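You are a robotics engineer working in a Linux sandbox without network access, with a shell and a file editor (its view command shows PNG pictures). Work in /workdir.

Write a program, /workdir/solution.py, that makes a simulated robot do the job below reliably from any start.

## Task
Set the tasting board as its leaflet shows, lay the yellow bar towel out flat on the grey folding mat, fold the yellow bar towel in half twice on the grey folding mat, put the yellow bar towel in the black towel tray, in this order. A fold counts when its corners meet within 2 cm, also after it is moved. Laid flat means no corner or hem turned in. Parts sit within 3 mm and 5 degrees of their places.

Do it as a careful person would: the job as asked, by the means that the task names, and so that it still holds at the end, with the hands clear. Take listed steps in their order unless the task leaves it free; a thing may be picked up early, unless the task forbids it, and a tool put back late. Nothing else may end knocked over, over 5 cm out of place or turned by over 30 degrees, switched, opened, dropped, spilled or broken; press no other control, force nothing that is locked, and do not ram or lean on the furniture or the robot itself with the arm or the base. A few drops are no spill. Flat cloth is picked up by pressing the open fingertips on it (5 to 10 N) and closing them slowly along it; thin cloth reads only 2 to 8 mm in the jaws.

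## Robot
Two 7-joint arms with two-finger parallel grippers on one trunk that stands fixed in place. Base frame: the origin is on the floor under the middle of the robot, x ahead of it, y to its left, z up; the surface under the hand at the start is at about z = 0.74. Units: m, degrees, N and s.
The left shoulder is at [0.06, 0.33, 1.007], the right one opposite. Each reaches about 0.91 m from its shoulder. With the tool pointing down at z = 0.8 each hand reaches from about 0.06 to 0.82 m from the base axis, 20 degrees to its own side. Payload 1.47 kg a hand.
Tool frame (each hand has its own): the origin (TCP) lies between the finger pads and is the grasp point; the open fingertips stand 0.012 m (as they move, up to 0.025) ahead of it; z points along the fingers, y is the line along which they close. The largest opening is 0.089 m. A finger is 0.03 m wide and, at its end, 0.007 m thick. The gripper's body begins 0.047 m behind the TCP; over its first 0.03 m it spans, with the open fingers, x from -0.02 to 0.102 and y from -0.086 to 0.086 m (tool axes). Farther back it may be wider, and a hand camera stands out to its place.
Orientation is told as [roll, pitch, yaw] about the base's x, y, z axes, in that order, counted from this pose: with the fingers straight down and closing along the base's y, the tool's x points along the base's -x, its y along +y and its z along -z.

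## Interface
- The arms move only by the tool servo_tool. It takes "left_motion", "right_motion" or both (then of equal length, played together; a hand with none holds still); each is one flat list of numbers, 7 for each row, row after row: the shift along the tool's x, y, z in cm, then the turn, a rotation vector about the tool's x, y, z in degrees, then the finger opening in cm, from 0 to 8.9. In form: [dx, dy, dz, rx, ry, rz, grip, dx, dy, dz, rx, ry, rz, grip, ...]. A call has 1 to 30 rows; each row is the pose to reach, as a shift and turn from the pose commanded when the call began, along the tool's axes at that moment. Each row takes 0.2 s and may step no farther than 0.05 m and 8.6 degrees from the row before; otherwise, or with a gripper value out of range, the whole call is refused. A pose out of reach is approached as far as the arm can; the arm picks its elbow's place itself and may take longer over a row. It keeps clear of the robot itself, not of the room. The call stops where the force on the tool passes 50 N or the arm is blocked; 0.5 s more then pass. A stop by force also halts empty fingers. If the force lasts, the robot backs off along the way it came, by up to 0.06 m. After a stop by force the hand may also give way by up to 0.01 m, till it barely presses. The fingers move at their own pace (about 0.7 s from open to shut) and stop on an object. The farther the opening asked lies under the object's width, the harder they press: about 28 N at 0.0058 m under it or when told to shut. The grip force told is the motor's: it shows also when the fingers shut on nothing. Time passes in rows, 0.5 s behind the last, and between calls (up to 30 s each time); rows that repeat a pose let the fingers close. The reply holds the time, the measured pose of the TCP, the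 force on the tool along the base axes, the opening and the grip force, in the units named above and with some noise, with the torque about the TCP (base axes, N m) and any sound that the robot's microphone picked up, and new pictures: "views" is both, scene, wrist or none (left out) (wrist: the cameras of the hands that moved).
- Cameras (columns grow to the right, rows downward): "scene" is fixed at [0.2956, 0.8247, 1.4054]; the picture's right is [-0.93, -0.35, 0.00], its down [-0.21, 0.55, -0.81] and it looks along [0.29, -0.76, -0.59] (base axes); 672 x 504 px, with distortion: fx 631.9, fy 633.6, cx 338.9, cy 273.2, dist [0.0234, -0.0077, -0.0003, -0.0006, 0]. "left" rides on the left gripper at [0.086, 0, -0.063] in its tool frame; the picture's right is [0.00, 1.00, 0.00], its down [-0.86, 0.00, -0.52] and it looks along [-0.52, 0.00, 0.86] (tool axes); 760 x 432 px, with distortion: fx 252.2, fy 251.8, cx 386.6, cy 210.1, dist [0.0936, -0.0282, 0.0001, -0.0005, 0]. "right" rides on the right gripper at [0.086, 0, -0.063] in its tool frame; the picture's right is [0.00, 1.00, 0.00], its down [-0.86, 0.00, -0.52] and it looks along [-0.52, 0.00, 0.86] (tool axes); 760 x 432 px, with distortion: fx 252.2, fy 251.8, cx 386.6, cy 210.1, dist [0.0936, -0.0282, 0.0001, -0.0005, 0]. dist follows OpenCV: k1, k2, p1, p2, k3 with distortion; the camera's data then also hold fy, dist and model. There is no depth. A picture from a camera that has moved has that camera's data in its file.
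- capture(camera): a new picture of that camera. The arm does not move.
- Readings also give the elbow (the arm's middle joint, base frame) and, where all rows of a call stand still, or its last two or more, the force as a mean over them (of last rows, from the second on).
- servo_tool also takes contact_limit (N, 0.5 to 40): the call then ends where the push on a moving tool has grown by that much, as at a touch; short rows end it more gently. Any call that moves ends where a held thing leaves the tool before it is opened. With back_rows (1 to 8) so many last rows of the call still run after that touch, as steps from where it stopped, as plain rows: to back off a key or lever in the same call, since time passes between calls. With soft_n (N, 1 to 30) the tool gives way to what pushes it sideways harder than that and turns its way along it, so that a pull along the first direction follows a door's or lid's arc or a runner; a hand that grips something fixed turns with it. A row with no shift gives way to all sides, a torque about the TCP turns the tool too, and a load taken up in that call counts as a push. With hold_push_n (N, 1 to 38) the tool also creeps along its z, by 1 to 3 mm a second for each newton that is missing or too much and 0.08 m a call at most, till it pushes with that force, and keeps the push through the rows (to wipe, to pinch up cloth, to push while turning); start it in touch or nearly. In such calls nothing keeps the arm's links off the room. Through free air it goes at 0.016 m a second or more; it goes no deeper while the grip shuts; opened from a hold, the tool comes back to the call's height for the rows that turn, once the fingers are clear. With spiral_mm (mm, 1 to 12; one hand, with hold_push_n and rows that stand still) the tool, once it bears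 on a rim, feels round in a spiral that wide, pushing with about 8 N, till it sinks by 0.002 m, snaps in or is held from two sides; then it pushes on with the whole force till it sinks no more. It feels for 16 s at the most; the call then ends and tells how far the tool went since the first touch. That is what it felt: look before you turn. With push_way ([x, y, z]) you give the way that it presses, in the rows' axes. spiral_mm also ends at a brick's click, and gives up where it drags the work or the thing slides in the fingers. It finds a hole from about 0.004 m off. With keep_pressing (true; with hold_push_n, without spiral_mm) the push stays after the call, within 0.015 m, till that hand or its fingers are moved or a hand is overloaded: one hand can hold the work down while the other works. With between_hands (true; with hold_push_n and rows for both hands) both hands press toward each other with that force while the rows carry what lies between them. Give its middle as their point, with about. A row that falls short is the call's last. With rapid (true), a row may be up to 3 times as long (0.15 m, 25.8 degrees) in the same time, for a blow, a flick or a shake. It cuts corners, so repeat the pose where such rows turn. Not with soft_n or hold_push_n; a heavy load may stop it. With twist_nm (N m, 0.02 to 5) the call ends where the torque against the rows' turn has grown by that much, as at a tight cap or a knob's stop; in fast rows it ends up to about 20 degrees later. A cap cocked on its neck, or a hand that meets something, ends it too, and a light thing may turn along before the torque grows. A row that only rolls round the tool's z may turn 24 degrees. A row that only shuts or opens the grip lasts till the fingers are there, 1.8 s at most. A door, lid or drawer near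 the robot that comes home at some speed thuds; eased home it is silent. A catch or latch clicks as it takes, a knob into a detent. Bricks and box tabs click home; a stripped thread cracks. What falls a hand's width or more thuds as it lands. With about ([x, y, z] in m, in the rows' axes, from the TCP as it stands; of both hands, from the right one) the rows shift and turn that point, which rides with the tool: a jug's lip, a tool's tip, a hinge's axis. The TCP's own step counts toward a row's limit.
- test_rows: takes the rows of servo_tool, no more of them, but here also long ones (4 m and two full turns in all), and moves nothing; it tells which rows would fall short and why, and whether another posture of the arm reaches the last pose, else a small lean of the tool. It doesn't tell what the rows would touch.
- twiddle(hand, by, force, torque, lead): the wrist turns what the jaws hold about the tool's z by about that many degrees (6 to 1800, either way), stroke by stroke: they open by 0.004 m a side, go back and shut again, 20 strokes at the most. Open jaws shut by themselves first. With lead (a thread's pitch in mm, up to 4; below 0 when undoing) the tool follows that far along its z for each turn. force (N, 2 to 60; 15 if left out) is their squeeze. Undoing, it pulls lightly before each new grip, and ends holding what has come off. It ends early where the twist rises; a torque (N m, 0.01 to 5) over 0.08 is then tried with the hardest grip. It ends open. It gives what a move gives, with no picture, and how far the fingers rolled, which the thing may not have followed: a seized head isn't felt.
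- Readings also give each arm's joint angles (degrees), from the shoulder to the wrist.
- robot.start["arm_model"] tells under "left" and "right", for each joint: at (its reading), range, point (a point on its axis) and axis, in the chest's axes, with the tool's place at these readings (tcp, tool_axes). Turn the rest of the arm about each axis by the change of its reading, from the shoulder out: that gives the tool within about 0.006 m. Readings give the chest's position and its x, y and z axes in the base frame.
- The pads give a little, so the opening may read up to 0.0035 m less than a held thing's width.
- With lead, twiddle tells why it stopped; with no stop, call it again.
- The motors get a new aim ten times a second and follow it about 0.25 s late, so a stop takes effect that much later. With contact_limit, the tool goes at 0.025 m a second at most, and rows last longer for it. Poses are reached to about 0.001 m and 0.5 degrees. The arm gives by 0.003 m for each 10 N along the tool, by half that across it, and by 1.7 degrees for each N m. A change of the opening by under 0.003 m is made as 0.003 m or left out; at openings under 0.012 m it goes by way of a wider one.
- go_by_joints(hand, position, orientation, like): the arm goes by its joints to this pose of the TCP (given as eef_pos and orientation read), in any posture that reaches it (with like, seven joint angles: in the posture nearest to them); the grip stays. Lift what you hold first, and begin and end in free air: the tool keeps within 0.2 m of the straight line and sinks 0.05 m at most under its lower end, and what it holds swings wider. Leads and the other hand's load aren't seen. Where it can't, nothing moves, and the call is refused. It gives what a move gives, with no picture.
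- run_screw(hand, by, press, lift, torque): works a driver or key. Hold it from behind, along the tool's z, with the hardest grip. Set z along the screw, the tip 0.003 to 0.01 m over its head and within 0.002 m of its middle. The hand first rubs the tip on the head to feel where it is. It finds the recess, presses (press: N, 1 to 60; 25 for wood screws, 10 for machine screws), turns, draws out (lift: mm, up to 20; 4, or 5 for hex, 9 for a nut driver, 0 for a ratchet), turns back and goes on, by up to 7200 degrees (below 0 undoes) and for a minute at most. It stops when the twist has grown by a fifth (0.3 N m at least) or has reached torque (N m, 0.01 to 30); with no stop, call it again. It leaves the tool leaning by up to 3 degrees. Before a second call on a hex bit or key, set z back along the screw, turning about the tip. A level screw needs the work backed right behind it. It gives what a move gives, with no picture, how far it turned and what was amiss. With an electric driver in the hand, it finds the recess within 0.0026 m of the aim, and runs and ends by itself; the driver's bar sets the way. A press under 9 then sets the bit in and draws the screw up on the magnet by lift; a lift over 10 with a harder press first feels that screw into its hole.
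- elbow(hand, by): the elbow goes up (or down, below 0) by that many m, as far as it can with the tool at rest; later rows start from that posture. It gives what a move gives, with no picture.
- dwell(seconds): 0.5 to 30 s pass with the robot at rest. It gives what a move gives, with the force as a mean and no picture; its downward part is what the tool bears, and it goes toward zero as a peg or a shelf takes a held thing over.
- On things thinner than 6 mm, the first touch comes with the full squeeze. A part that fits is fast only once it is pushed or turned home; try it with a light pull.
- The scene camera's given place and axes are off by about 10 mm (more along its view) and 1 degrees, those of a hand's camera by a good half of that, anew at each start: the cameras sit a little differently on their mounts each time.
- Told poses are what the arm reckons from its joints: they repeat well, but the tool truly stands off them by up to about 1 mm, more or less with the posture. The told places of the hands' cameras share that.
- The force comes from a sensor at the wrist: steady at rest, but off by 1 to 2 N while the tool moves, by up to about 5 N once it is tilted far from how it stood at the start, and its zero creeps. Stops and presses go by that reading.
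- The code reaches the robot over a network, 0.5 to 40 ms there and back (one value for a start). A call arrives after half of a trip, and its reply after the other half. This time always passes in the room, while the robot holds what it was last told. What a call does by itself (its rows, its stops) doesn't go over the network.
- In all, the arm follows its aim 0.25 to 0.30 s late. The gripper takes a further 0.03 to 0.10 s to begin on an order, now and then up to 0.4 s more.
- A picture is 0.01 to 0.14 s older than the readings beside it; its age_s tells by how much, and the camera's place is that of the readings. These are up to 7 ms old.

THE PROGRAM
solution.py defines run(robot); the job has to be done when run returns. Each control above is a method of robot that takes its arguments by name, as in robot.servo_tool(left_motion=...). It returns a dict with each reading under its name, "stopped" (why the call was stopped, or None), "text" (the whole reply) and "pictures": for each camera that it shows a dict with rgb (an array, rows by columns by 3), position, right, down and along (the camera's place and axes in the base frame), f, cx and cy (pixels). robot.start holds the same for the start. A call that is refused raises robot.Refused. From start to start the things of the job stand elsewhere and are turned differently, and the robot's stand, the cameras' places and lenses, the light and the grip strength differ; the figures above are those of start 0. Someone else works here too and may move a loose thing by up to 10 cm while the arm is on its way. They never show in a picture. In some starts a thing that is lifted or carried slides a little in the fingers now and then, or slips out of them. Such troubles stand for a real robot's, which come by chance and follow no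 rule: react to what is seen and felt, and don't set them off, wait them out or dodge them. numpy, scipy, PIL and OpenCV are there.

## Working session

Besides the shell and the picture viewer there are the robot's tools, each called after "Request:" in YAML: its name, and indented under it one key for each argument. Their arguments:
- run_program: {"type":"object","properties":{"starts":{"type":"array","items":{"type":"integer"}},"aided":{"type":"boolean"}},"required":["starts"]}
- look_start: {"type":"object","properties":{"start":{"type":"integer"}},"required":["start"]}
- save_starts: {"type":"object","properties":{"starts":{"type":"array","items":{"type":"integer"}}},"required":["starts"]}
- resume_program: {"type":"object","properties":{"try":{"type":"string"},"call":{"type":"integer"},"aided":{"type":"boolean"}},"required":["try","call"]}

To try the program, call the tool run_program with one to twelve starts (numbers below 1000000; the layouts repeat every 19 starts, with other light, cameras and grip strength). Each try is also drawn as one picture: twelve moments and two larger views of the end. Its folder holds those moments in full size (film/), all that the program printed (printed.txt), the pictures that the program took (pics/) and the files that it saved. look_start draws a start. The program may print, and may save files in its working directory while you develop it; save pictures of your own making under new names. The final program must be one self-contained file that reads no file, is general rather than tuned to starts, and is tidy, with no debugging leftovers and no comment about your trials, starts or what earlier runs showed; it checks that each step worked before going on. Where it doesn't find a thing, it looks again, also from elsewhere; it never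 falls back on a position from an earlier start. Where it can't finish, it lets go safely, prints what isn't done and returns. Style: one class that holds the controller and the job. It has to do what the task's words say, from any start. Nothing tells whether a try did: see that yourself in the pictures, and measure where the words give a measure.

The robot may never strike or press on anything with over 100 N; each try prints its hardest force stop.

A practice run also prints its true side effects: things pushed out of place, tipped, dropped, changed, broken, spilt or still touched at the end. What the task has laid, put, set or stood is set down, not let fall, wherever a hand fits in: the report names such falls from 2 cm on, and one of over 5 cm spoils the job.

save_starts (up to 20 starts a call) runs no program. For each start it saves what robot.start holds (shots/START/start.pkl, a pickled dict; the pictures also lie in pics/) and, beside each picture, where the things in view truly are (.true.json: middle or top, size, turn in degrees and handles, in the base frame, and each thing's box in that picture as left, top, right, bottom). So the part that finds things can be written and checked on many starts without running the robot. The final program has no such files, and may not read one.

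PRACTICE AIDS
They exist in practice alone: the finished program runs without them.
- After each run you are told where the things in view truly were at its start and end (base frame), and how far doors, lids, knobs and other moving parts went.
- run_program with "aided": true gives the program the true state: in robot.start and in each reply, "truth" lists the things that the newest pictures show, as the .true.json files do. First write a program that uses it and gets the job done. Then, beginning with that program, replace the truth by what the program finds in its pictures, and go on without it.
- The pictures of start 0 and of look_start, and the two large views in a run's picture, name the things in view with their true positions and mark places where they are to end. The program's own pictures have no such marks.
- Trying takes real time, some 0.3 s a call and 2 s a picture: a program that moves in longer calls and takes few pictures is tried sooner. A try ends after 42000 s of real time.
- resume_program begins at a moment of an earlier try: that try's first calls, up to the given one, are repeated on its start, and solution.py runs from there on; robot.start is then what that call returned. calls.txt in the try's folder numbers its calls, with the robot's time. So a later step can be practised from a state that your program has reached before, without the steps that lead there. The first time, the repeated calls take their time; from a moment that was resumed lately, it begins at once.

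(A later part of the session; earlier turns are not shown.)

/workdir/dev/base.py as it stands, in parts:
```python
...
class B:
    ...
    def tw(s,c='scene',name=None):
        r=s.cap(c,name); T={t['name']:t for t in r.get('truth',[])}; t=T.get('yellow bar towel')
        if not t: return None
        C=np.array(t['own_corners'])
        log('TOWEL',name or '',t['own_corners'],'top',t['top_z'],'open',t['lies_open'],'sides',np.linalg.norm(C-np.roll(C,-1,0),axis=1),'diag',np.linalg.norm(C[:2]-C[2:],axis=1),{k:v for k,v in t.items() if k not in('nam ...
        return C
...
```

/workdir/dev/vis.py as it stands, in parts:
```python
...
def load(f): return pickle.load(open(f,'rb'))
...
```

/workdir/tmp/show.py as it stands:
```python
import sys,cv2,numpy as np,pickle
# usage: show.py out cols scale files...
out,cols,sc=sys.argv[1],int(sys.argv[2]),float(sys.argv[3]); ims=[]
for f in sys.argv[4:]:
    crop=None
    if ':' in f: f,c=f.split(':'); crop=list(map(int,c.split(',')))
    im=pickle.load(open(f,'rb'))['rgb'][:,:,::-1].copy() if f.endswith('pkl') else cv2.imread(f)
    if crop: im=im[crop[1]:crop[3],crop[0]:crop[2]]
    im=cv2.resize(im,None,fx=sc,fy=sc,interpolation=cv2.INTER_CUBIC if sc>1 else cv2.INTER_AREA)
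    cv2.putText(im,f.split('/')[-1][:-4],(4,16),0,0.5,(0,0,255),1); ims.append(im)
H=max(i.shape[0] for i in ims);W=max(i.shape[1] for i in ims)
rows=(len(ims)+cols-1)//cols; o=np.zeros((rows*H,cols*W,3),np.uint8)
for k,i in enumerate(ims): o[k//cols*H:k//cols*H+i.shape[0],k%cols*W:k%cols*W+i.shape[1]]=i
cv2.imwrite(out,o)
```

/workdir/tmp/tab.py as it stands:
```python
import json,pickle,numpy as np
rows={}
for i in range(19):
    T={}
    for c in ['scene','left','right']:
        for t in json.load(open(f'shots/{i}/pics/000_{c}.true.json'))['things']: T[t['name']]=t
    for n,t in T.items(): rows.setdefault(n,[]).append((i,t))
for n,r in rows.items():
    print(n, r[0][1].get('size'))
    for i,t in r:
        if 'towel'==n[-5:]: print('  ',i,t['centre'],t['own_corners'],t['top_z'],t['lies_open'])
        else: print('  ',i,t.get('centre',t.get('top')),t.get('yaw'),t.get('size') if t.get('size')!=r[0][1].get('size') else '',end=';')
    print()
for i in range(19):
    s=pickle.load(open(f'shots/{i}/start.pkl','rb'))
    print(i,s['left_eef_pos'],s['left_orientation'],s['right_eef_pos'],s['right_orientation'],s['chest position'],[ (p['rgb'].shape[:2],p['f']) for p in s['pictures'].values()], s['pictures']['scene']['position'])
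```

```bash
cd /workdir; ls start0/pics; ls runs/002_start0; python tmp/show.py tmp/a.png 2 1 start0/pics/000_scene.png start0/pics/000_left.png start0/pics/000_right.png; python tmp/tab.py 2>&1 | head -80
```

```text
000_left.json
000_left.png
000_right.json
000_right.png
000_scene.json
000_scene.png
calls.txt
cap_000_left.pkl
cap_001_left.pkl
cap_002_left.pkl
cap_003_left.pkl
cap_004_left.pkl
cap_005_right.pkl
cap_006_right.pkl
cap_007_right.pkl
cap_008_scene.pkl
film
film.png
pics
printed.txt
solution.py
tasting board [0.255, 0.105, 0.024]
   0 [0.52, 0.165, 0.752] -94.0 ;   1 [0.486, 0.126, 0.752] -95.0 ;   2 [0.488, 0.146, 0.752] -96.0 ;   3 [0.471, 0.235, 0.752] -89.0 ;   4 [0.545, 0.254, 0.752] -91.0 ;   5 [0.421, 0.145, 0.752] -84.0 ;   6 [0.515, 0.138, 0.752] -86.0 ;   7 [0.421, 0.279, 0.752] -91.0 ;   8 [0.465, 0.11, 0.752] 91.0 ;   9 [0.518, 0.248, 0.752] -92.0 ;   10 [0.486, 0.293, 0.752] -89.0 ;   11 [0.471, 0.188, 0.752] 88.0 ;   12 [0.417, 0.297, 0.752] -92.0 ;   13 [0.476, 0.223, 0.752] -80.0 ;   14 [0.489, 0.162, 0.752] -85.0 ;   15 [0.427, 0.114, 0.752] 83.0 ;   16 [0.489, 0.273, 0.752] 92.0 ;   17 [0.494, 0.201, 0.752] -89.0 ;   18 [0.48, 0.327, 0.752] -89.0 ;
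orange tasting cup [0.052, 0.051, 0.052]
   0 [0.397, 0.114, 0.766] 87.0 ;   1 [0.372, 0.125, 0.766] 72.0 ;   2 [0.368, 0.069, 0.766] -131.0 ;   3 [0.348, 0.096, 0.766] -114.0 ;   4 [0.428, 0.137, 0.766] 104.0 ;   5 [0.258, 0.206, 0.766] 91.0 ;   6 [0.405, 0.16, 0.766] 90.0 ;   7 [0.309, 0.239, 0.766] 108.0 ;   8 [0.345, 0.154, 0.766] 91.0 ;   9 [0.353, 0.201, 0.766] -138.0 ;   10 [0.341, 0.262, 0.766] 4.0 ;   11 [0.364, 0.15, 0.766] 101.0 ;   12 [0.38, 0.105, 0.766] 64.0 ;   13 [0.277, 0.144, 0.766] -23.0 ;   14 [0.283, 0.397, 0.766] -84.0 ;   15 [0.428, 0.308, 0.766] -7.0 ;   16 [0.264, 0.115, 0.766] -138.0 ;   17 [0.373, 0.084, 0.766] 74.0 ;   18 [0.321, 0.278, 0.766] 113.0 ;
orange name sign [0.05, 0.016, 0.08]
   0 [0.336, 0.132, 0.78] -95.0 ;   1 [0.267, 0.203, 0.78] -82.0 ;   2 [0.263, 0.222, 0.78] -123.0 ;   3 [0.29, 0.218, 0.78] -66.0 ;   4 [0.337, 0.277, 0.78] -70.0 ;   5 [0.282, 0.427, 0.78] -8.0 ;   6 [0.317, 0.201, 0.78] 88.0 ;   7 [0.333, 0.335, 0.78] -93.0 ;   8 [0.254, 0.303, 0.78] 66.0 ;   9 [0.346, 0.299, 0.78] -169.0 ;   10 [0.287, 0.498, 0.78] -151.0 ;   11 [0.449, 0.388, 0.78] -35.0 ;   12 [0.212, 0.338, 0.78] 77.0 ;   13 [0.293, 0.399, 0.78] -146.0 ;   14 [0.321, 0.263, 0.78] 1.0 ;   15 [0.234, 0.349, 0.78] -15.0 ;   16 [0.507, 0.086, 0.78] 172.0 ;   17 [0.268, 0.414, 0.78] 145.0 ;   18 [0.318, 0.172, 0.78] 100.0 ;
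green tasting cup [0.052, 0.051, 0.052]
   0 [0.402, 0.278, 0.766] 32.0 ;   1 [0.36, 0.414, 0.766] -180.0 ;   2 [0.342, 0.333, 0.766] 78.0 ;   3 [0.356, 0.356, 0.766] -153.0 ;   4 [0.415, 0.376, 0.766] -69.0 ;   5 [0.235, 0.364, 0.766] -144.0 ;   6 [0.399, 0.271, 0.766] 36.0 ;   7 [0.313, 0.411, 0.766] 69.0 ;   8 [0.35, 0.36, 0.766] 62.0 ;   9 [0.313, 0.466, 0.766] -25.0 ;   10 [0.387, 0.455, 0.766] 87.0 ;   11 [0.309, 0.344, 0.766] -4.0 ;   12 [0.287, 0.378, 0.766] 44.0 ;   13 [0.369, 0.413, 0.766] 51.0 ;   14 [0.29, 0.081, 0.766] 174.0 ;   15 [0.41, 0.382, 0.766] -86.0 ;   16 [0.373, 0.264, 0.766] 33.0 ;   17 [0.394, 0.315, 0.766] 169.0 ;   18 [0.348, 0.492, 0.766] 31.0 ;
green name sign [0.05, 0.016, 0.08]
   0 [0.297, 0.345, 0.78] 101.0 ;   1 [0.285, 0.272, 0.78] -74.0 ;   2 [0.269, 0.316, 0.78] -75.0 ;   3 [0.263, 0.101, 0.78] -81.0 ;   4 [0.43, 0.064, 0.78] -18.0 ;   5 [0.314, 0.289, 0.78] 112.0 ;   6 [0.315, 0.119, 0.78] -28.0 ;   7 [0.232, 0.25, 0.78] 50.0 ;   8 [0.287, 0.183, 0.78] -108.0 ;   9 [0.413, 0.378, 0.78] 6.0 ;   10 [0.279, 0.342, 0.78] -30.0 ;   11 [0.372, 0.064, 0.78] 63.0 ;   12 [0.229, 0.111, 0.78] 90.0 ;   13 [0.306, 0.223, 0.78] 56.0 ;   14 [0.362, 0.133, 0.78] 158.0 ;   15 [0.223, 0.194, 0.78] -130.0 ;   16 [0.357, 0.387, 0.78] -99.0 ;   17 [0.389, 0.175, 0.78] 34.0 ;   18 [0.394, 0.157, 0.78] -171.0 ;
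purple tasting cup [0.052, 0.051, 0.052]
   0 [0.405, 0.195, 0.766] 90.0 ;   1 [0.36, 0.227, 0.766] 176.0 ;   2 [0.342, 0.199, 0.766] -59.0 ;   3 [0.363, 0.274, 0.766] 71.0 ;   4 [0.448, 0.215, 0.766] 86.0 ;   5 [0.261, 0.136, 0.766] 3.0 ;   6 [0.337, 0.366, 0.766] 32.0 ;   7 [0.257, 0.324, 0.766] 100.0 ;   8 [0.352, 0.242, 0.766] 69.0 ;   9 [0.333, 0.363, 0.766] 90.0 ;   10 [0.381, 0.348, 0.766] 175.0 ;   11 [0.343, 0.27, 0.766] 88.0 ;   12 [0.227, 0.197, 0.766] 23.0 ;   13 [0.354, 0.3, 0.766] 95.0 ;   14 [0.359, 0.21, 0.766] 85.0 ;   15 [0.265, 0.286, 0.766] 77.0 ;   16 [0.281, 0.226, 0.766] -60.0 ;   17 [0.263, 0.284, 0.766] -74.0 ;   18 [0.337, 0.372, 0.766] 72.0 ;
purple name sign [0.05, 0.016, 0.08]
   0 [0.54, 0.342, 0.78] 102.0 ;   1 [0.366, 0.337, 0.78] 46.0 ;   2 [0.36, 0.393, 0.78] 179.0 ;   3 [0.356, 0.208, 0.78] -173.0 ;   4 [0.389, 0.293, 0.78] 67.0 ;   5 [0.318, 0.133, 0.78] -104.0 ;   6 [0.382, 0.072, 0.78] 135.0 ;   7 [0.232, 0.141, 0.78] 171.0 ;   8 [0.3, 0.071, 0.78] -131.0 ;   9 [0.431, 0.468, 0.78] -89.0 ;   10 [0.312, 0.405, 0.78] -96.0 ;   11 [0.296, 0.179, 0.78] 118.0 ;   12 [0.309, 0.3, 0.78] -16.0 ;   13 [0.352, 0.132, 0.78] -29.0 ;   14 [0.273, 0.32, 0.78] -104.0 ;   15 [0.267, 0.117, 0.78] 54.0 ;   16 [0.292, 0.314, 0.78] -128.0 ;   17 [0.354, 0.251, 0.78] 23.0 ;   18 [0.261, 0.387, 0.78] -74.0 ;
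cocoa shaker [0.026, 0.026, 0.058]
   0 [0.329, 0.018, 0.769] 163.0 ;   1 [0.277, 0.091, 0.769] 9.0 ;   2 [0.28, 0.079, 0.769] 144.0 ;   3 [0.347, 0.162, 0.769] -97.0 ;   4 [0.351, 0.099, 0.769] -8.0 ;   5 [0.342, 0.428, 0.769] -96.0 ;   6 [0.328, 0.055, 0.769] 174.0 ;   7 [0.306, 0.132, 0.769] -51.0 ;   8 [0.363, 0.087, 0.769] 92.0 ;   9 [0.423, 0.198, 0.769] 157.0 ;   10 [0.356, 0.18, 0.769] -150.0 ;   11 [0.313, 0.058, 0.769] -15.0 ;   12 [0.291, 0.116, 0.769] -162.0 ;   13 [0.522, 0.398, 0.769] -54.0 ;   14 [0.353, 0.076, 0.769] -56.0 ;   15 [0.35, 0.406, 0.769] -18.0 ;   16 [0.372, 0.192, 0.769] 0.0 ;   17 [0.277, 0.119, 0.769] 57.0 ;   18 [0.266, 0.212, 0.769] -77.0 ;
yellow bar towel None
   0 [0.714, -0.174, 0.745] [[0.669, 0.013, 0.741], [0.736, -0.127, 0.743], [0.731, -0.258, 0.744], [0.666, -0.054, 0.742]] 0.765 0.44
   1 [0.683, -0.099, 0.744] [[0.646, 0.089, 0.741], [0.708, -0.055, 0.743], [0.695, -0.186, 0.744], [0.64, 0.023, 0.742]] 0.765 0.44
   2 [0.654, -0.14, 0.744] [[0.624, 0.05, 0.741], [0.678, -0.093, 0.743], [0.664, -0.226, 0.744], [0.616, -0.016, 0.742]] 0.765 0.44
   3 [0.669, -0.117, 0.744] [[0.645, 0.074, 0.741], [0.698, -0.072, 0.743], [0.678, -0.202, 0.743], [0.635, 0.007, 0.742]] 0.764 0.43
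   4 [0.739, -0.107, 0.744] [[0.697, 0.081, 0.741], [0.761, -0.061, 0.743], [0.754, -0.193, 0.744], [0.694, 0.014, 0.742]] 0.765 0.44
   5 [0.634, -0.072, 0.744] [[0.592, 0.116, 0.741], [0.657, -0.024, 0.743], [0.652, -0.154, 0.743], [0.588, 0.049, 0.742]] 0.766 0.44
   6 [0.711, -0.095, 0.744] [[0.67, 0.093, 0.741], [0.736, -0.049, 0.743], [0.727, -0.177, 0.743], [0.666, 0.026, 0.742]] 0.766 0.44
   7 [0.601, -0.068, 0.744] [[0.566, 0.121, 0.741], [0.628, -0.02, 0.743], [0.617, -0.151, 0.744], [0.56, 0.055, 0.742]] 0.765 0.44
   8 [0.706, -0.099, 0.744] [[0.659, 0.087, 0.741], [0.73, -0.049, 0.743], [0.726, -0.18, 0.743], [0.657, 0.02, 0.742]] 0.765 0.44
   9 [0.701, -0.027, 0.744] [[0.671, 0.163, 0.741], [0.722, 0.019, 0.743], [0.711, -0.111, 0.744], [0.661, 0.096, 0.742]] 0.766 0.44
   10 [0.679, -0.006, 0.745] [[0.632, 0.179, 0.741], [0.7, 0.043, 0.743], [0.699, -0.086, 0.743], [0.629, 0.113, 0.742]] 0.765 0.43
   11 [0.706, -0.099, 0.744] [[0.659, 0.087, 0.741], [0.73, -0.049, 0.743], [0.726, -0.18, 0.743], [0.657, 0.02, 0.742]] 0.765 0.44
   12 [0.608, -0.062, 0.744] [[0.593, 0.13, 0.741], [0.637, -0.019, 0.743], [0.611, -0.149, 0.744], [0.579, 0.064, 0.742]] 0.765 0.44
   13 [0.67, -0.105, 0.744] [[0.625, 0.082, 0.741], [0.694, -0.058, 0.743], [0.687, -0.191, 0.743], [0.621, 0.015, 0.742]] 0.765 0.44
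   14 [0.676, -0.089, 0.744] [[0.638, 0.101, 0.741], [0.703, -0.044, 0.743], [0.692, -0.173, 0.743], [0.632, 0.033, 0.742]] 0.765 0.44
   15 [0.656, -0.049, 0.744] [[0.609, 0.137, 0.741], [0.68, 0.001, 0.743], [0.676, -0.13, 0.743], [0.607, 0.07, 0.742]] 0.765 0.44
   16 [0.667, -0.129, 0.744] [[0.613, 0.055, 0.741], [0.685, -0.08, 0.743], [0.687, -0.212, 0.743], [0.612, -0.012, 0.742]] 0.765 0.44
   17 [0.683, -0.092, 0.744] [[0.646, 0.096, 0.741], [0.71, -0.046, 0.743], [0.698, -0.177, 0.743], [0.64, 0.03, 0.742]] 0.765 0.43
   18 [0.675, -0.029, 0.744] [[0.636, 0.16, 0.741], [0.7, 0.02, 0.743], [0.691, -0.111, 0.743], [0.63, 0.093, 0.742]] 0.765 0.43

grey folding mat [0.49, 0.34]
   0 [0.47, -0.25, 0.74] 90.0 ;   1 [0.42, -0.2, 0.74] 90.0 ;   2 [0.42, -0.2, 0.74] 90.0 ;   3 [0.42, -0.2, 0.74] 90.0 ;   4 [0.47, -0.2, 0.74] 90.0 ;   5 [0.37, -0.15, 0.74] 90.0 ;   6 [0.47, -0.2, 0.74] 90.0 ;   7 [0.37, -0.15, 0.74] 90.0 ;   8 [0.42, -0.2, 0.74] 90.0 ;   9 [0.47, -0.1, 0.74] 90.0 ;   10 [0.42, -0.1, 0.74] 90.0 ;   11 [0.42, -0.2, 0.74] 90.0 ;   12 [0.37, -0.15, 0.74] 90.0 ;   13 [0.42, -0.15, 0.74] 90.0 ;   14 [0.42, -0.2, 0.74] 90.0 ;   15 [0.37, -0.15, 0.74] 90.0 ;   16 [0.42, -0.2, 0.74] 90.0 ;   17 [0.42, -0.2, 0.74] 90.0 ;   18 [0.42, -0.1, 0.74] 90.0 ;
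black towel tray inside [0.26, 0.19]
   0 [0.72, 0.205, 0.744] 90.0 ;   1 [0.67, 0.255, 0.744] 90.0 ;   2 [0.67, 0.255, 0.744] 90.0 ;   3 [0.67, 0.255, 0.744] 90.0 ;   4 [0.72, 0.255, 0.744] 90.0 ;   5 [0.62, 0.305, 0.744] 90.0 ;   6 [0.72, 0.255, 0.744] 90.0 ;   7 [0.62, 0.305, 0.744] 90.0 ;   8 [0.67, 0.255, 0.744] 90.0 ;   9 [0.72, 0.355, 0.744] 90.0 ;   10 [0.67, 0.355, 0.744] 90.0 ;   11 [0.67, 0.255, 0.744] 90.0 ;   12 [0.62, 0.305, 0.744] 90.0 ;   13 [0.67, 0.305, 0.744] 90.0 ;   14 [0.67, 0.255, 0.744] 90.0 ;   15 [0.62, 0.305, 0.744] 90.0 ;   16 [0.67, 0.255, 0.744] 90.0 ;   17 [0.67, 0.255, 0.744] 90.0 ;   18 [0.67, 0.355, 0.744] 90.0 ;
black towel tray [0.27, 0.2, 0.025]
   0 [0.72, 0.205, 0.752] -90.0 ;   1 [0.67, 0.255, 0.752] -90.0 ;   2 [0.67, 0.255, 0.752] -90.0 ;   3 [0.67, 0.255, 0.752] -90.0 ;   4 [0.72, 0.255, 0.752] -90.0 ;   5 [0.62, 0.305, 0.752] -90.0 ;   7 [0.62, 0.305, 0.752] -90.0 ;   8 [0.67, 0.255, 0.752] -90.0 ;   9 [0.72, 0.355, 0.752] -90.0 ;   10 [0.67, 0.355, 0.752] -90.0 ;   11 [0.67, 0.255, 0.752] -90.0 ;   12 [0.62, 0.305, 0.752] -90.0 ;   13 [0.67, 0.305, 0.752] -90.0 ;   14 [0.67, 0.255, 0.752] -90.0 ;   15 [0.62, 0.305, 0.752] -90.0 ;   16 [0.67, 0.255, 0.752] -90.0 ;   17 [0.67, 0.255, 0.752] -90.0 ;   18 [0.67, 0.355, 0.752] -90.0 ;
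valve rod [0.008, 0.008, 0.071]
   1 [0.6, 0.7, 0.781] -90.0 ;   7 [0.55, 0.75, 0.781] -90.0 ;
short post [0.016, 0.016, 0.078]
   7 [0.475, 0.775, 0.779] 90.0 ;
valve stand [0.04, 0.04, 0.026]
   7 [0.55, 0.75, 0.753] 90.0 ;
0 [0.4115, 0.2113, 1.0651] [-0.1, 0.1, 0.1] [0.4294, -0.1742, 1.0017] [-0.1, 0.0, 0.0] [0.0, -0.0002, 1.007] [((504, 672), 631.9), ((432, 760), 252.2), ((432, 760), 252.2)] [0.2956 0.8247 1.4054]
1 [0.4917, 0.3274, 1.0001] [0.1, 0.1, -0.1] [0.3705, -0.126, 1.0724] [0.0, 0.0, 0.1] [-0.0, -0.0001, 1.007] [((504, 672), 384.8), ((432, 760), 252.2), ((432, 760), 252.2)] [0.3121 0.0491 1.8757]
2 [0.4468, 0.2925, 1.0049] [0.0, 0.0, 0.0] [0.4432, -0.1349, 0.9857] [0.0, 0.0, -0.2] [-0.0001, -0.0001, 1.0071] [((504, 672), 546.5), ((432, 760), 252.2), ((432, 760), 252.2)] [ 0.3507 -0.1136  1.8989]
3 [0.3892, 0.2502, 1.0872] [0.0, 0.0, 0.1] [0.4271, -0.1787, 1.0376] [0.0, 0.0, 0.0] [0.0, -0.0001, 1.0069] [((504, 672), 505.8), ((432, 760), 252.2), ((432, 760), 252.2)] [0.2492 0.7676 1.5045]
4 [0.4684, 0.2251, 0.9883] [0.0, 0.0, 0.1] [0.4477, -0.1195, 1.0229] [0.1, -0.1, 0.1] [0.0001, -0.0001, 1.0069] [((504, 672), 557.1), ((432, 760), 252.2), ((432, 760), 252.2)] [0.3565 0.7029 1.5206]
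5 [0.4631, 0.3542, 1.0562] [0.0, 0.0, 0.1] [0.4572, -0.0731, 0.9843] [0.0, 0.0, -0.1] [-0.0001, 0.0, 1.0071] [((504, 672), 591.4), ((432, 760), 252.2), ((432, 760), 252.2)] [0.3521 0.8398 1.4327]
6 [0.4092, 0.2162, 1.0884] [-0.1, 0.0, 0.0] [0.4448, -0.1268, 1.0158] [0.0, 0.0, 0.0] [-0.0001, -0.0001, 1.0069] [((504, 672), 553.0), ((432, 760), 252.2), ((432, 760), 252.2)] [0.3565 0.586  1.7012]
7 [0.473, 0.4037, 1.015] [-0.1, 0.0, 0.1] [0.4615, -0.0382, 0.9977] [0.0, 0.0, 0.1] [0.0002, -0.0001, 1.007] [((504, 672), 717.1), ((432, 760), 252.2), ((432, 760), 252.2)] [-0.2596 -0.8447  2.2839]
8 [0.4063, 0.2215, 1.0811] [0.0, 0.0, 0.0] [0.4206, -0.1943, 1.0785] [0.0, -0.1, -0.1] [-0.0, 0.0, 1.0071] [((504, 672), 717.1), ((432, 760), 252.2), ((432, 760), 252.2)] [-0.0854  0.9861  1.6342]
9 [0.4178, 0.3826, 1.0169] [0.0, -0.1, 0.0] [0.3884, -0.0471, 1.0596] [0.0, 0.1, 0.0] [-0.0, 0.0001, 1.0069] [((504, 672), 717.1), ((432, 760), 252.2), ((432, 760), 252.2)] [0.1944 1.1795 1.5555]
10 [0.461, 0.3975, 1.0112] [0.0, 0.0, -0.1] [0.4628, -0.0062, 1.019] [0.0, 0.0, -0.1] [0.0001, -0.0001, 1.007] [((504, 672), 717.1), ((432, 760), 252.2), ((432, 760), 252.2)] [0.0894 1.1529 1.6597]
11 [0.4154, 0.2043, 1.0666] [0.0, 0.0, 0.0] [0.3615, -0.1509, 1.0857] [0.1, 0.0, 0.0] [-0.0002, -0.0001, 1.0068] [((504, 672), 554.3), ((432, 760), 252.2), ((432, 760), 252.2)] [0.2051 0.6393 1.5601]
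12 [0.4284, 0.2592, 1.0332] [-0.2, 0.1, 0.2] [0.3829, -0.0824, 1.0722] [-0.1, 0.0, -0.1] [-0.0, -0.0001, 1.007] [((504, 672), 717.1), ((432, 760), 252.2), ((432, 760), 252.2)] [0.1102 1.0058 1.7975]
13 [0.4478, 0.2912, 1.0225] [-0.1, -0.1, 0.0] [0.4421, -0.1354, 0.9829] [-0.1, 0.0, 0.2] [0.0003, -0.0001, 1.0069] [((504, 672), 505.8), ((432, 760), 252.2), ((432, 760), 252.2)] [0.3252 0.867  1.4187]
14 [0.402, 0.2296, 1.0629] [0.2, 0.0, 0.2] [0.3834, -0.0792, 1.0811] [0.0, 0.0, 0.0] [-0.0001, -0.0001, 1.0069] [((504, 672), 586.5), ((432, 760), 252.2), ((432, 760), 252.2)] [ 0.2526 -0.7956  1.4219]
15 [0.4499, 0.2646, 1.0848] [0.0, 0.0, 0.0] [0.4379, -0.151, 0.9985] [-0.1, 0.1, -0.1] [-0.0, -0.0, 1.0069] [((504, 672), 717.1), ((432, 760), 252.2), ((432, 760), 252.2)] [ 0.0064 -0.7055  1.9937]
16 [0.4806, 0.269, 1.0093] [0.1, 0.0, 0.0] [0.4369, -0.1518, 1.0427] [0.0, 0.1, 0.1] [0.0001, 0.0, 1.007] [((504, 672), 717.1), ((432, 760), 252.2), ((432, 760), 252.2)] [ 0.0942 -0.7112  1.9903]
17 [0.4152, 0.2053, 1.044] [0.1, 0.0, 0.1] [0.4461, -0.1225, 0.9836] [0.1, -0.1, 0.0] [0.0001, 0.0001, 1.0068] [((504, 672), 707.9), ((432, 760), 252.2), ((432, 760), 252.2)] [0.0976 0.8601 1.8003]
18 [0.4182, 0.3056, 1.0427] [0.0, 0.1, -0.1] [0.4551, -0.0836, 1.0045] [0.0, 0.0, 0.0] [0.0001, -0.0, 1.0068] [((504, 672), 536.0), ((432, 760), 252.2), ((432, 760), 252.2)] [0.253  0.8051 1.4837]
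```

View /workdir/tmp/a.png

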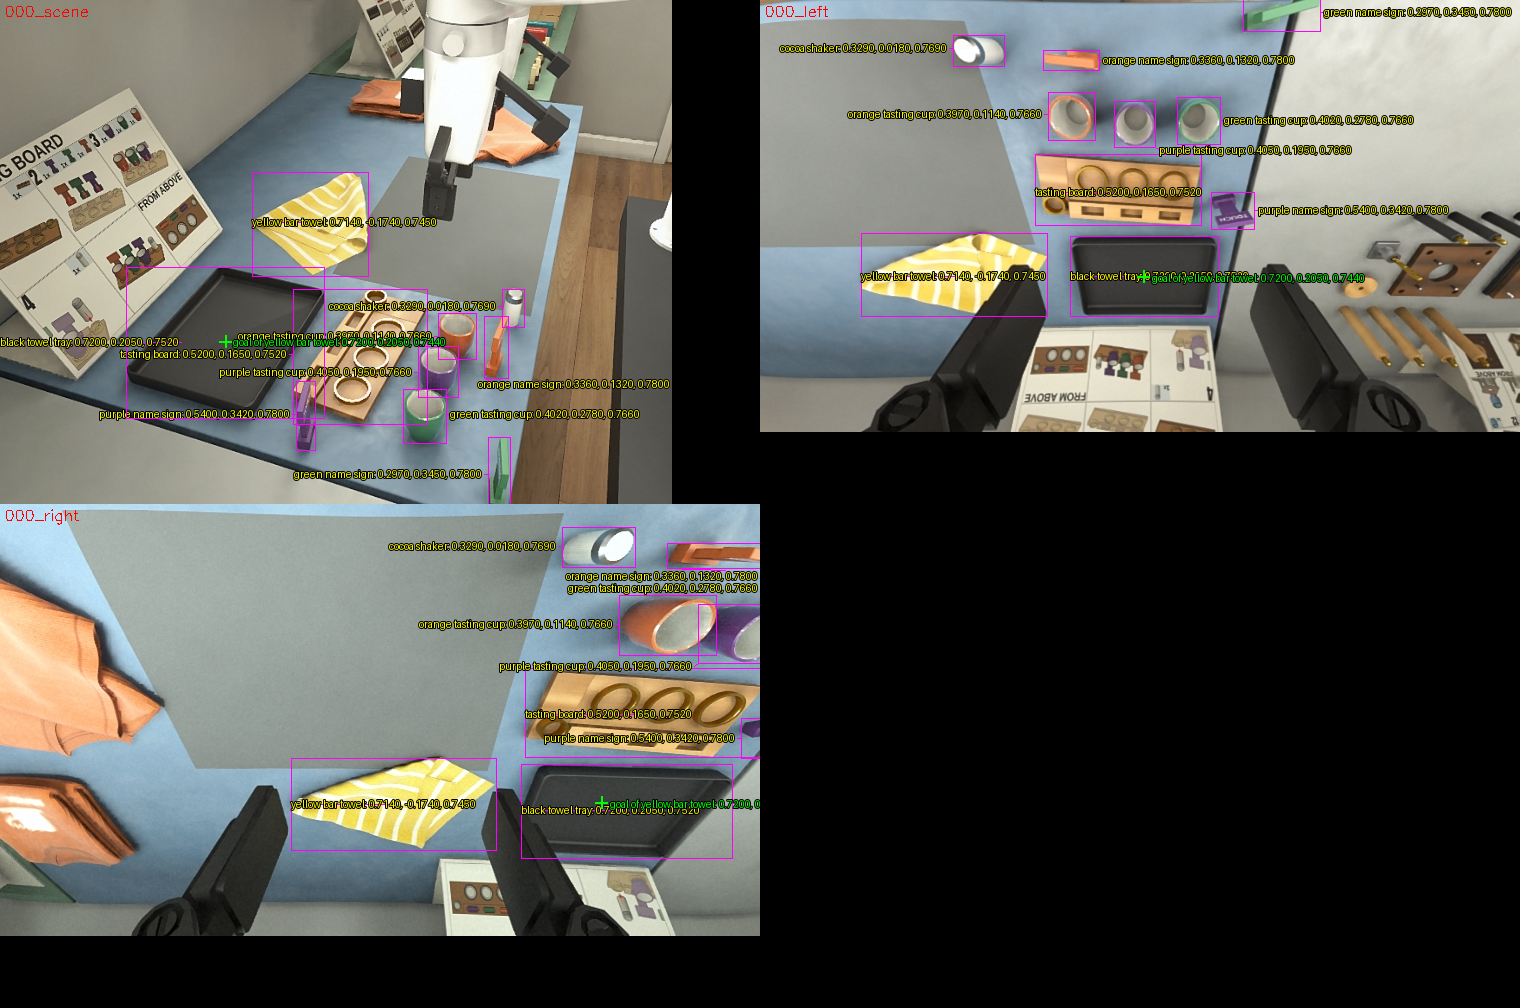

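```bash
cd /workdir; cat > dev/b2.py <<'EOF'
import numpy as np, pickle, time, os
from scipy.spatial.transform import Rotation as Rot
R0=np.diag([-1.,1.,-1.])
V=lambda *a: np.array(a,float)
def unit(deg): return V(np.cos(np.radians(deg)),np.sin(np.radians(deg)))
def head(v): return np.degrees(np.arctan2(v[1],v[0]))
def wrap(a,m=360): return (a+m/2)%m-m/2
norm=np.linalg.norm
def axes(q):
    "pose = x,y,z,yaw,lean x,lean y (fingers point toward lean)"
    return (Rot.from_rotvec([q[5],-q[4],0],degrees=True)*Rot.from_euler('z',q[3],degrees=True)).as_matrix()@R0
def P(xy,z,yaw,lean=(0,0)): return V(xy[0],xy[1],z,yaw,lean[0],lean[1])
SH={'left':V(.06,.33,1.007),'right':V(.06,-.33,1.007)}
SG={'left':1,'right':-1}
L,Rr='left','right'
def log(*a):
    with open('log.txt','a') as f: print(*a,file=f)
np.set_printoptions(precision=3,suppress=True,linewidth=200)
def variant(): return int(os.getcwd().split('start')[-1])//19
class B:
    def __init__(s,robot):
        s.r=robot; s.last=robot.start; s.grip={}; s.n=0; s.yaw={}
        for h in SH:
            s.grip[h]=8.9 if s.last[h+'_width']>0.085 else (0 if s.last[h+'_grasp_force']>5 else s.last[h+'_width']*100)
            s.yaw[h]=s.azim(h,s.last[h+'_eef_pos'])+SG[h]*(s.last[h+'_joint angles'][6]*SG[h]*0+170)
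            j7=s.last[h+'_joint angles'][6]
            if s.last['time_s']<0.1: s.yaw[h]=0
    def azim(s,h,xy): return head(V(*xy[:2])-SH[h][:2])
    def pose(s,h):
        M=Rot.from_euler('xyz',s.last[h+'_orientation'],degrees=True).as_matrix()
        z=-M[:,2]; t=np.degrees(np.arccos(np.clip(-z[2],-1,1))); l=z[:2]/max(norm(z[:2]),1e-9)*t
        Y=Rot.from_rotvec([l[1],-l[0],0],degrees=True).as_matrix().T@M
        yaw=s.yaw[h]+wrap(head(Y[:2,0])-s.yaw[h])
        return V(*s.last[h+'_eef_pos'],yaw,*l)
    def rows(s,ref,pa):
        R=axes(ref)
        return [float(x) for q,g in pa for x in [*(R.T@(q[:3]-ref[:3])*100),*Rot.from_matrix(R.T@axes(q)).as_rotvec(degrees=True),g]]
    def play(s,paths,**kw):
        n=max(len(p) for p in paths.values())
        paths={h:p+[p[-1]]*(n-len(p)) for h,p in paths.items()}
        ref={h:s.pose(h) for h in paths}
        for i in range(0,n,30):
            a={}
            for h,pa in paths.items():
                a[h+'_motion']=s.rows(ref[h],pa[i:i+30]); ref[h],s.grip[h]=pa[min(i+30,n)-1]; s.yaw[h]=ref[h][3]
            s.last=s.r.servo_tool(**a,**kw)
            ex=[l for l in s.last['text'].split('\n') if ':' not in l or len(l)>110]
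            if ex and 'as much as was asked' not in ex[0]: log('   !!',ex)
            if s.last['stopped'] or any('reach' in l for l in ex): break
        for h in paths:
            log('  ',h[0],'t',s.last['time_s'],s.pose(h),'err %.4f'%norm(s.pose(h)[:3]-paths[h][-1][0][:3]),'F',s.last[h+'_force'],'w',s.last[h+'_width'],s.last[h+'_grasp_force'],'J',np.round(s.last[h+'_joint angles']).astype(int))
        return s.last
    def path(s,way,step=0.04,hold=0,ease=True):
        K={h:np.array([s.pose(h)]+[np.asarray(q,float) for q in w]) for h,w in way.items()}
        cost=np.max([np.maximum(norm(np.diff(k[:,:3],axis=0),axis=1)/step,norm(np.diff(k[:,3:],axis=0),axis=1)/7.5) for k in K.values()],0)+1e-6
        cum=np.r_[0,np.cumsum(cost)]; n=int(np.ceil(cum[-1])); sp=np.ones(n)
        if ease and n>1: sp=np.r_[.25,.6,np.ones(max(n-2,0)),.75,.45,.15]
        u=np.r_[np.cumsum(sp)/sp.sum(),np.ones(hold)]*cum[-1]
        return {h:[(q,s.grip[h]) for q in np.stack([np.interp(u,cum,k[:,j]) for j in range(6)],1)] for h,k in K.items()}
    def move(s,way,step=0.04,hold=0,ease=True,**kw): return s.play(s.path(way,step,hold,ease),**kw)
    def go(s,h,*q,g=None,**kw):
        if g is not None: s.grip[h]=g
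        return s.move({h:q or [s.pose(h)]},**kw)
    def shift(s,h,dx=0,dy=0,dz=0,dyaw=0): return s.pose(h)+V(dx,dy,dz,dyaw,0,0)
    def cap(s,c,name=None):
        r=s.r.capture(camera=c); d=dict(r['pictures'][c]); d['truth']=r.get('truth'); d['state']={k:v for k,v in s.last.items() if k not in('pictures','truth')}
        pickle.dump(d,open('cap_%02d_%s.pkl'%(s.n,name or c),'wb')); s.n+=1
        return r
    def tw(s,c='scene',name=None):
        r=s.cap(c,name); T={t['name']:t for t in r.get('truth',[])}; t=T.get('yellow bar towel')
        if not t: log('TOWEL',name,'not seen'); return None
        C=np.array(t['own_corners'])
        log('TOWEL',name or '',t['own_corners'],'top',t['top_z'],'open',t['lies_open'],'sides',norm(C-np.roll(C,-1,0),axis=1),{k:v for k,v in t.items() if k not in('name','own_corners','top_z','lies_open','corners','box','centre')})
        return C
    def tipz(s,w): return 0.74+np.interp(w,[0,2,3,4,5,7,8.9],[.0245,.0255,.0254,.0246,.0233,.019,.0125])
    def at(s,xy,yaw,lean=(0,0),w=4.5,dz=0):
        "pose with the lowest edge of the fingertips on the table at xy"
        q=P(xy,0.74,yaw,lean); R=axes(q)
        q[:3]-=R[:,2]*(s.tipz(w)-0.74); q[2]+=0.013*abs(R[2,0])+dz
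        return q
    def pinch(s,aims,w=4.5,f=5,n=7):
        "aims: hand -> (xy,yaw,lean)"
        for h in aims: s.grip[h]=w
        s.move({h:[s.at(*a,w=w,dz=.07),s.at(*a,w=w,dz=.012)] for h,a in aims.items()})
        for h,a in aims.items():
            s.go(h,s.at(*a,w=w,dz=-.015),step=0.004,contact_limit=2.0,ease=False)
            p=s.pose(h)
            s.play({h:[(p,w)]*2+[(p,w*(1-i/n)) for i in range(1,n+1)]+[(p,0)]*2},hold_push_n=f)
            s.go(h,s.shift(h,dz=.006))
    def release(s,hs,w=4.0,up=0.08):
        for h in hs: s.grip[h]=w
        s.move({h:[s.pose(h)] for h in hs},hold=3)
        s.move({h:[s.shift(h,dz=up)] for h in hs},step=0.025)
    def yawfor(s,h,xy,axis,off=10):
        "yaw that closes along axis, in the half turn that starts off degrees from the arm's plane"
        az=s.azim(h,xy); sg=SG[h]
        return az+sg*(off+(sg*(axis+90-az)-off)%180)
EOF
cat > tmp/tops.py <<'EOF'
import sys,glob,cv2,numpy as np
sys.path.insert(0,'/workdir/dev'); import vis
# tops.py out cols res x0,x1,y0,y1 files...
out,cols,res=sys.argv[1],int(sys.argv[2]),float(sys.argv[3]); box=list(map(float,sys.argv[4].split(','))); ims=[]
for f in sys.argv[5:]:
    c=vis.load(f); im=vis.top(c,*box,0.742,res)[:,:,::-1].copy()
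    for t in c.get('truth') or []:
        if t['name']=='yellow bar towel':
            for n,p in zip('ABCD',t['own_corners']):
                q=(int((box[3]-p[1])/res),int((box[1]-p[0])/res)); cv2.circle(im,q,2,(0,0,255),-1); cv2.putText(im,n,(q[0]+3,q[1]-3),0,0.4,(0,0,255),1)
    cv2.putText(im,f.split('/')[-2].split('start')[-1]+' '+f.split('/')[-1][4:-4],(4,14),0,0.5,(255,0,0),1); ims.append(im)
H,W=ims[0].shape[:2]; rows=(len(ims)+cols-1)//cols; o=np.zeros((rows*H,cols*W,3),np.uint8)
for k,i in enumerate(ims): o[k//cols*H:k//cols*H+H,k%cols*W:k%cols*W+W]=i
cv2.imwrite(out,o)
EOF
cat > solution.py <<'EOF'
import sys; sys.path.insert(0,'/workdir/dev')
from b2 import *
def over(b,c,name):
    b.grip[Rr]=b.grip[L]=8.9
    yl=b.pose(L)[3]
    b.move({L:[P((.40,.30),1.0,yl)],Rr:[P((c[0]-.04,c[1]),1.06,-180,(-20,0))]},hold=2)
    return b.tw('right',name)
def run(robot):
    k=variant()
    b=B(robot)
    T={t['name']:t for t in robot.start['truth']}; mx,my,_=T['grey folding mat']['top']
    C=b.tw()[:,:2]; rot=head(C[1]-C[0])+65.5
    r=robot.test_rows(left_motion=[0,0,0,0,0,90,8.9,-60,0,0,0,0,90,8.9]); log({k:v for k,v in r.items() if k!='truth'})
    dA,dB=[(0.018,0.018),(0.012,0.012),(0.018,0.018)][k%3]
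    pA=C[0]+unit(-76+rot)*dA; yA=194+rot
    yB=-230+rot
    b.move({L:[P(pA,0.95,yA)],Rr:[P((.55,-.3),0.98,yB)]})
    b.pinch({L:(pA,yA,(0,0))})
    b.go(L,P(b.pose(L)[:2],0.775,yA,unit(-76+rot)*35)); b.cap(L,'Aheld')
    C=b.tw(name='A')[:,:2]
    pB=C[1]+unit(-140+rot)*dB
    b.pinch({Rr:(pB,yB,(0,0))}); b.cap(Rr,'Bheld')
    # lift and spread; the edge runs along y, the drag goes toward the robot
    c=V(mx+.25,my+.03); s=0.10
    yl,yr=225,-225
    def two(c,z,s,lean,inw=15): return {L:P(c+[0,s],z,yl,(lean,-inw)),Rr:P(c-[0,s],z,yr,(lean,inw))}
    def way(*ws): return {h:[w[h] for w in ws] for h in SH}
    w0={L:b.shift(L,dz=.07),Rr:b.shift(Rr,dz=.09,dx=-.01,dy=-.02)}
    b.move(way(w0,two(c-[.05,0],1.0,s,25),two(c,1.16,s,55)),step=0.025,hold=4); b.tw(name='hang')
    f0=np.array(b.last['left_mean force'])-b.last['right_mean force']
    while s<0.135:
        s+=0.004
        b.move(way(two(c,1.16,s,55)),hold=3)
        f=np.array(b.last['left_mean force'])-b.last['right_mean force']-f0; log('s',s,f)
        if -f[1]/2>1.0: break
    Ct=b.tw(name='taut'); low=Ct[:,2].min()
    zt=1.16-(low-0.741)
    e=V(mx-.13,my+.03)
    sl=[0.4,0.4,0.25][k%3]
    b.move(way(two(c,zt+.012,s,55),two(c-[.06/sl,0],zt-.048,s,45),two(e+[.04,0],0.80,s,0),two(e,0.772,s,0)),step=0.03); b.tw(name='laid'); b.cap(L,'Alaid'); b.cap(Rr,'Blaid')
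    b.move(way(two(e,0.770,s-.003,0)))
    b.release(SH,4.5)
    over(b,V(mx+.06,my+.03),'flat')
EOF
```

```text
(no output)
```

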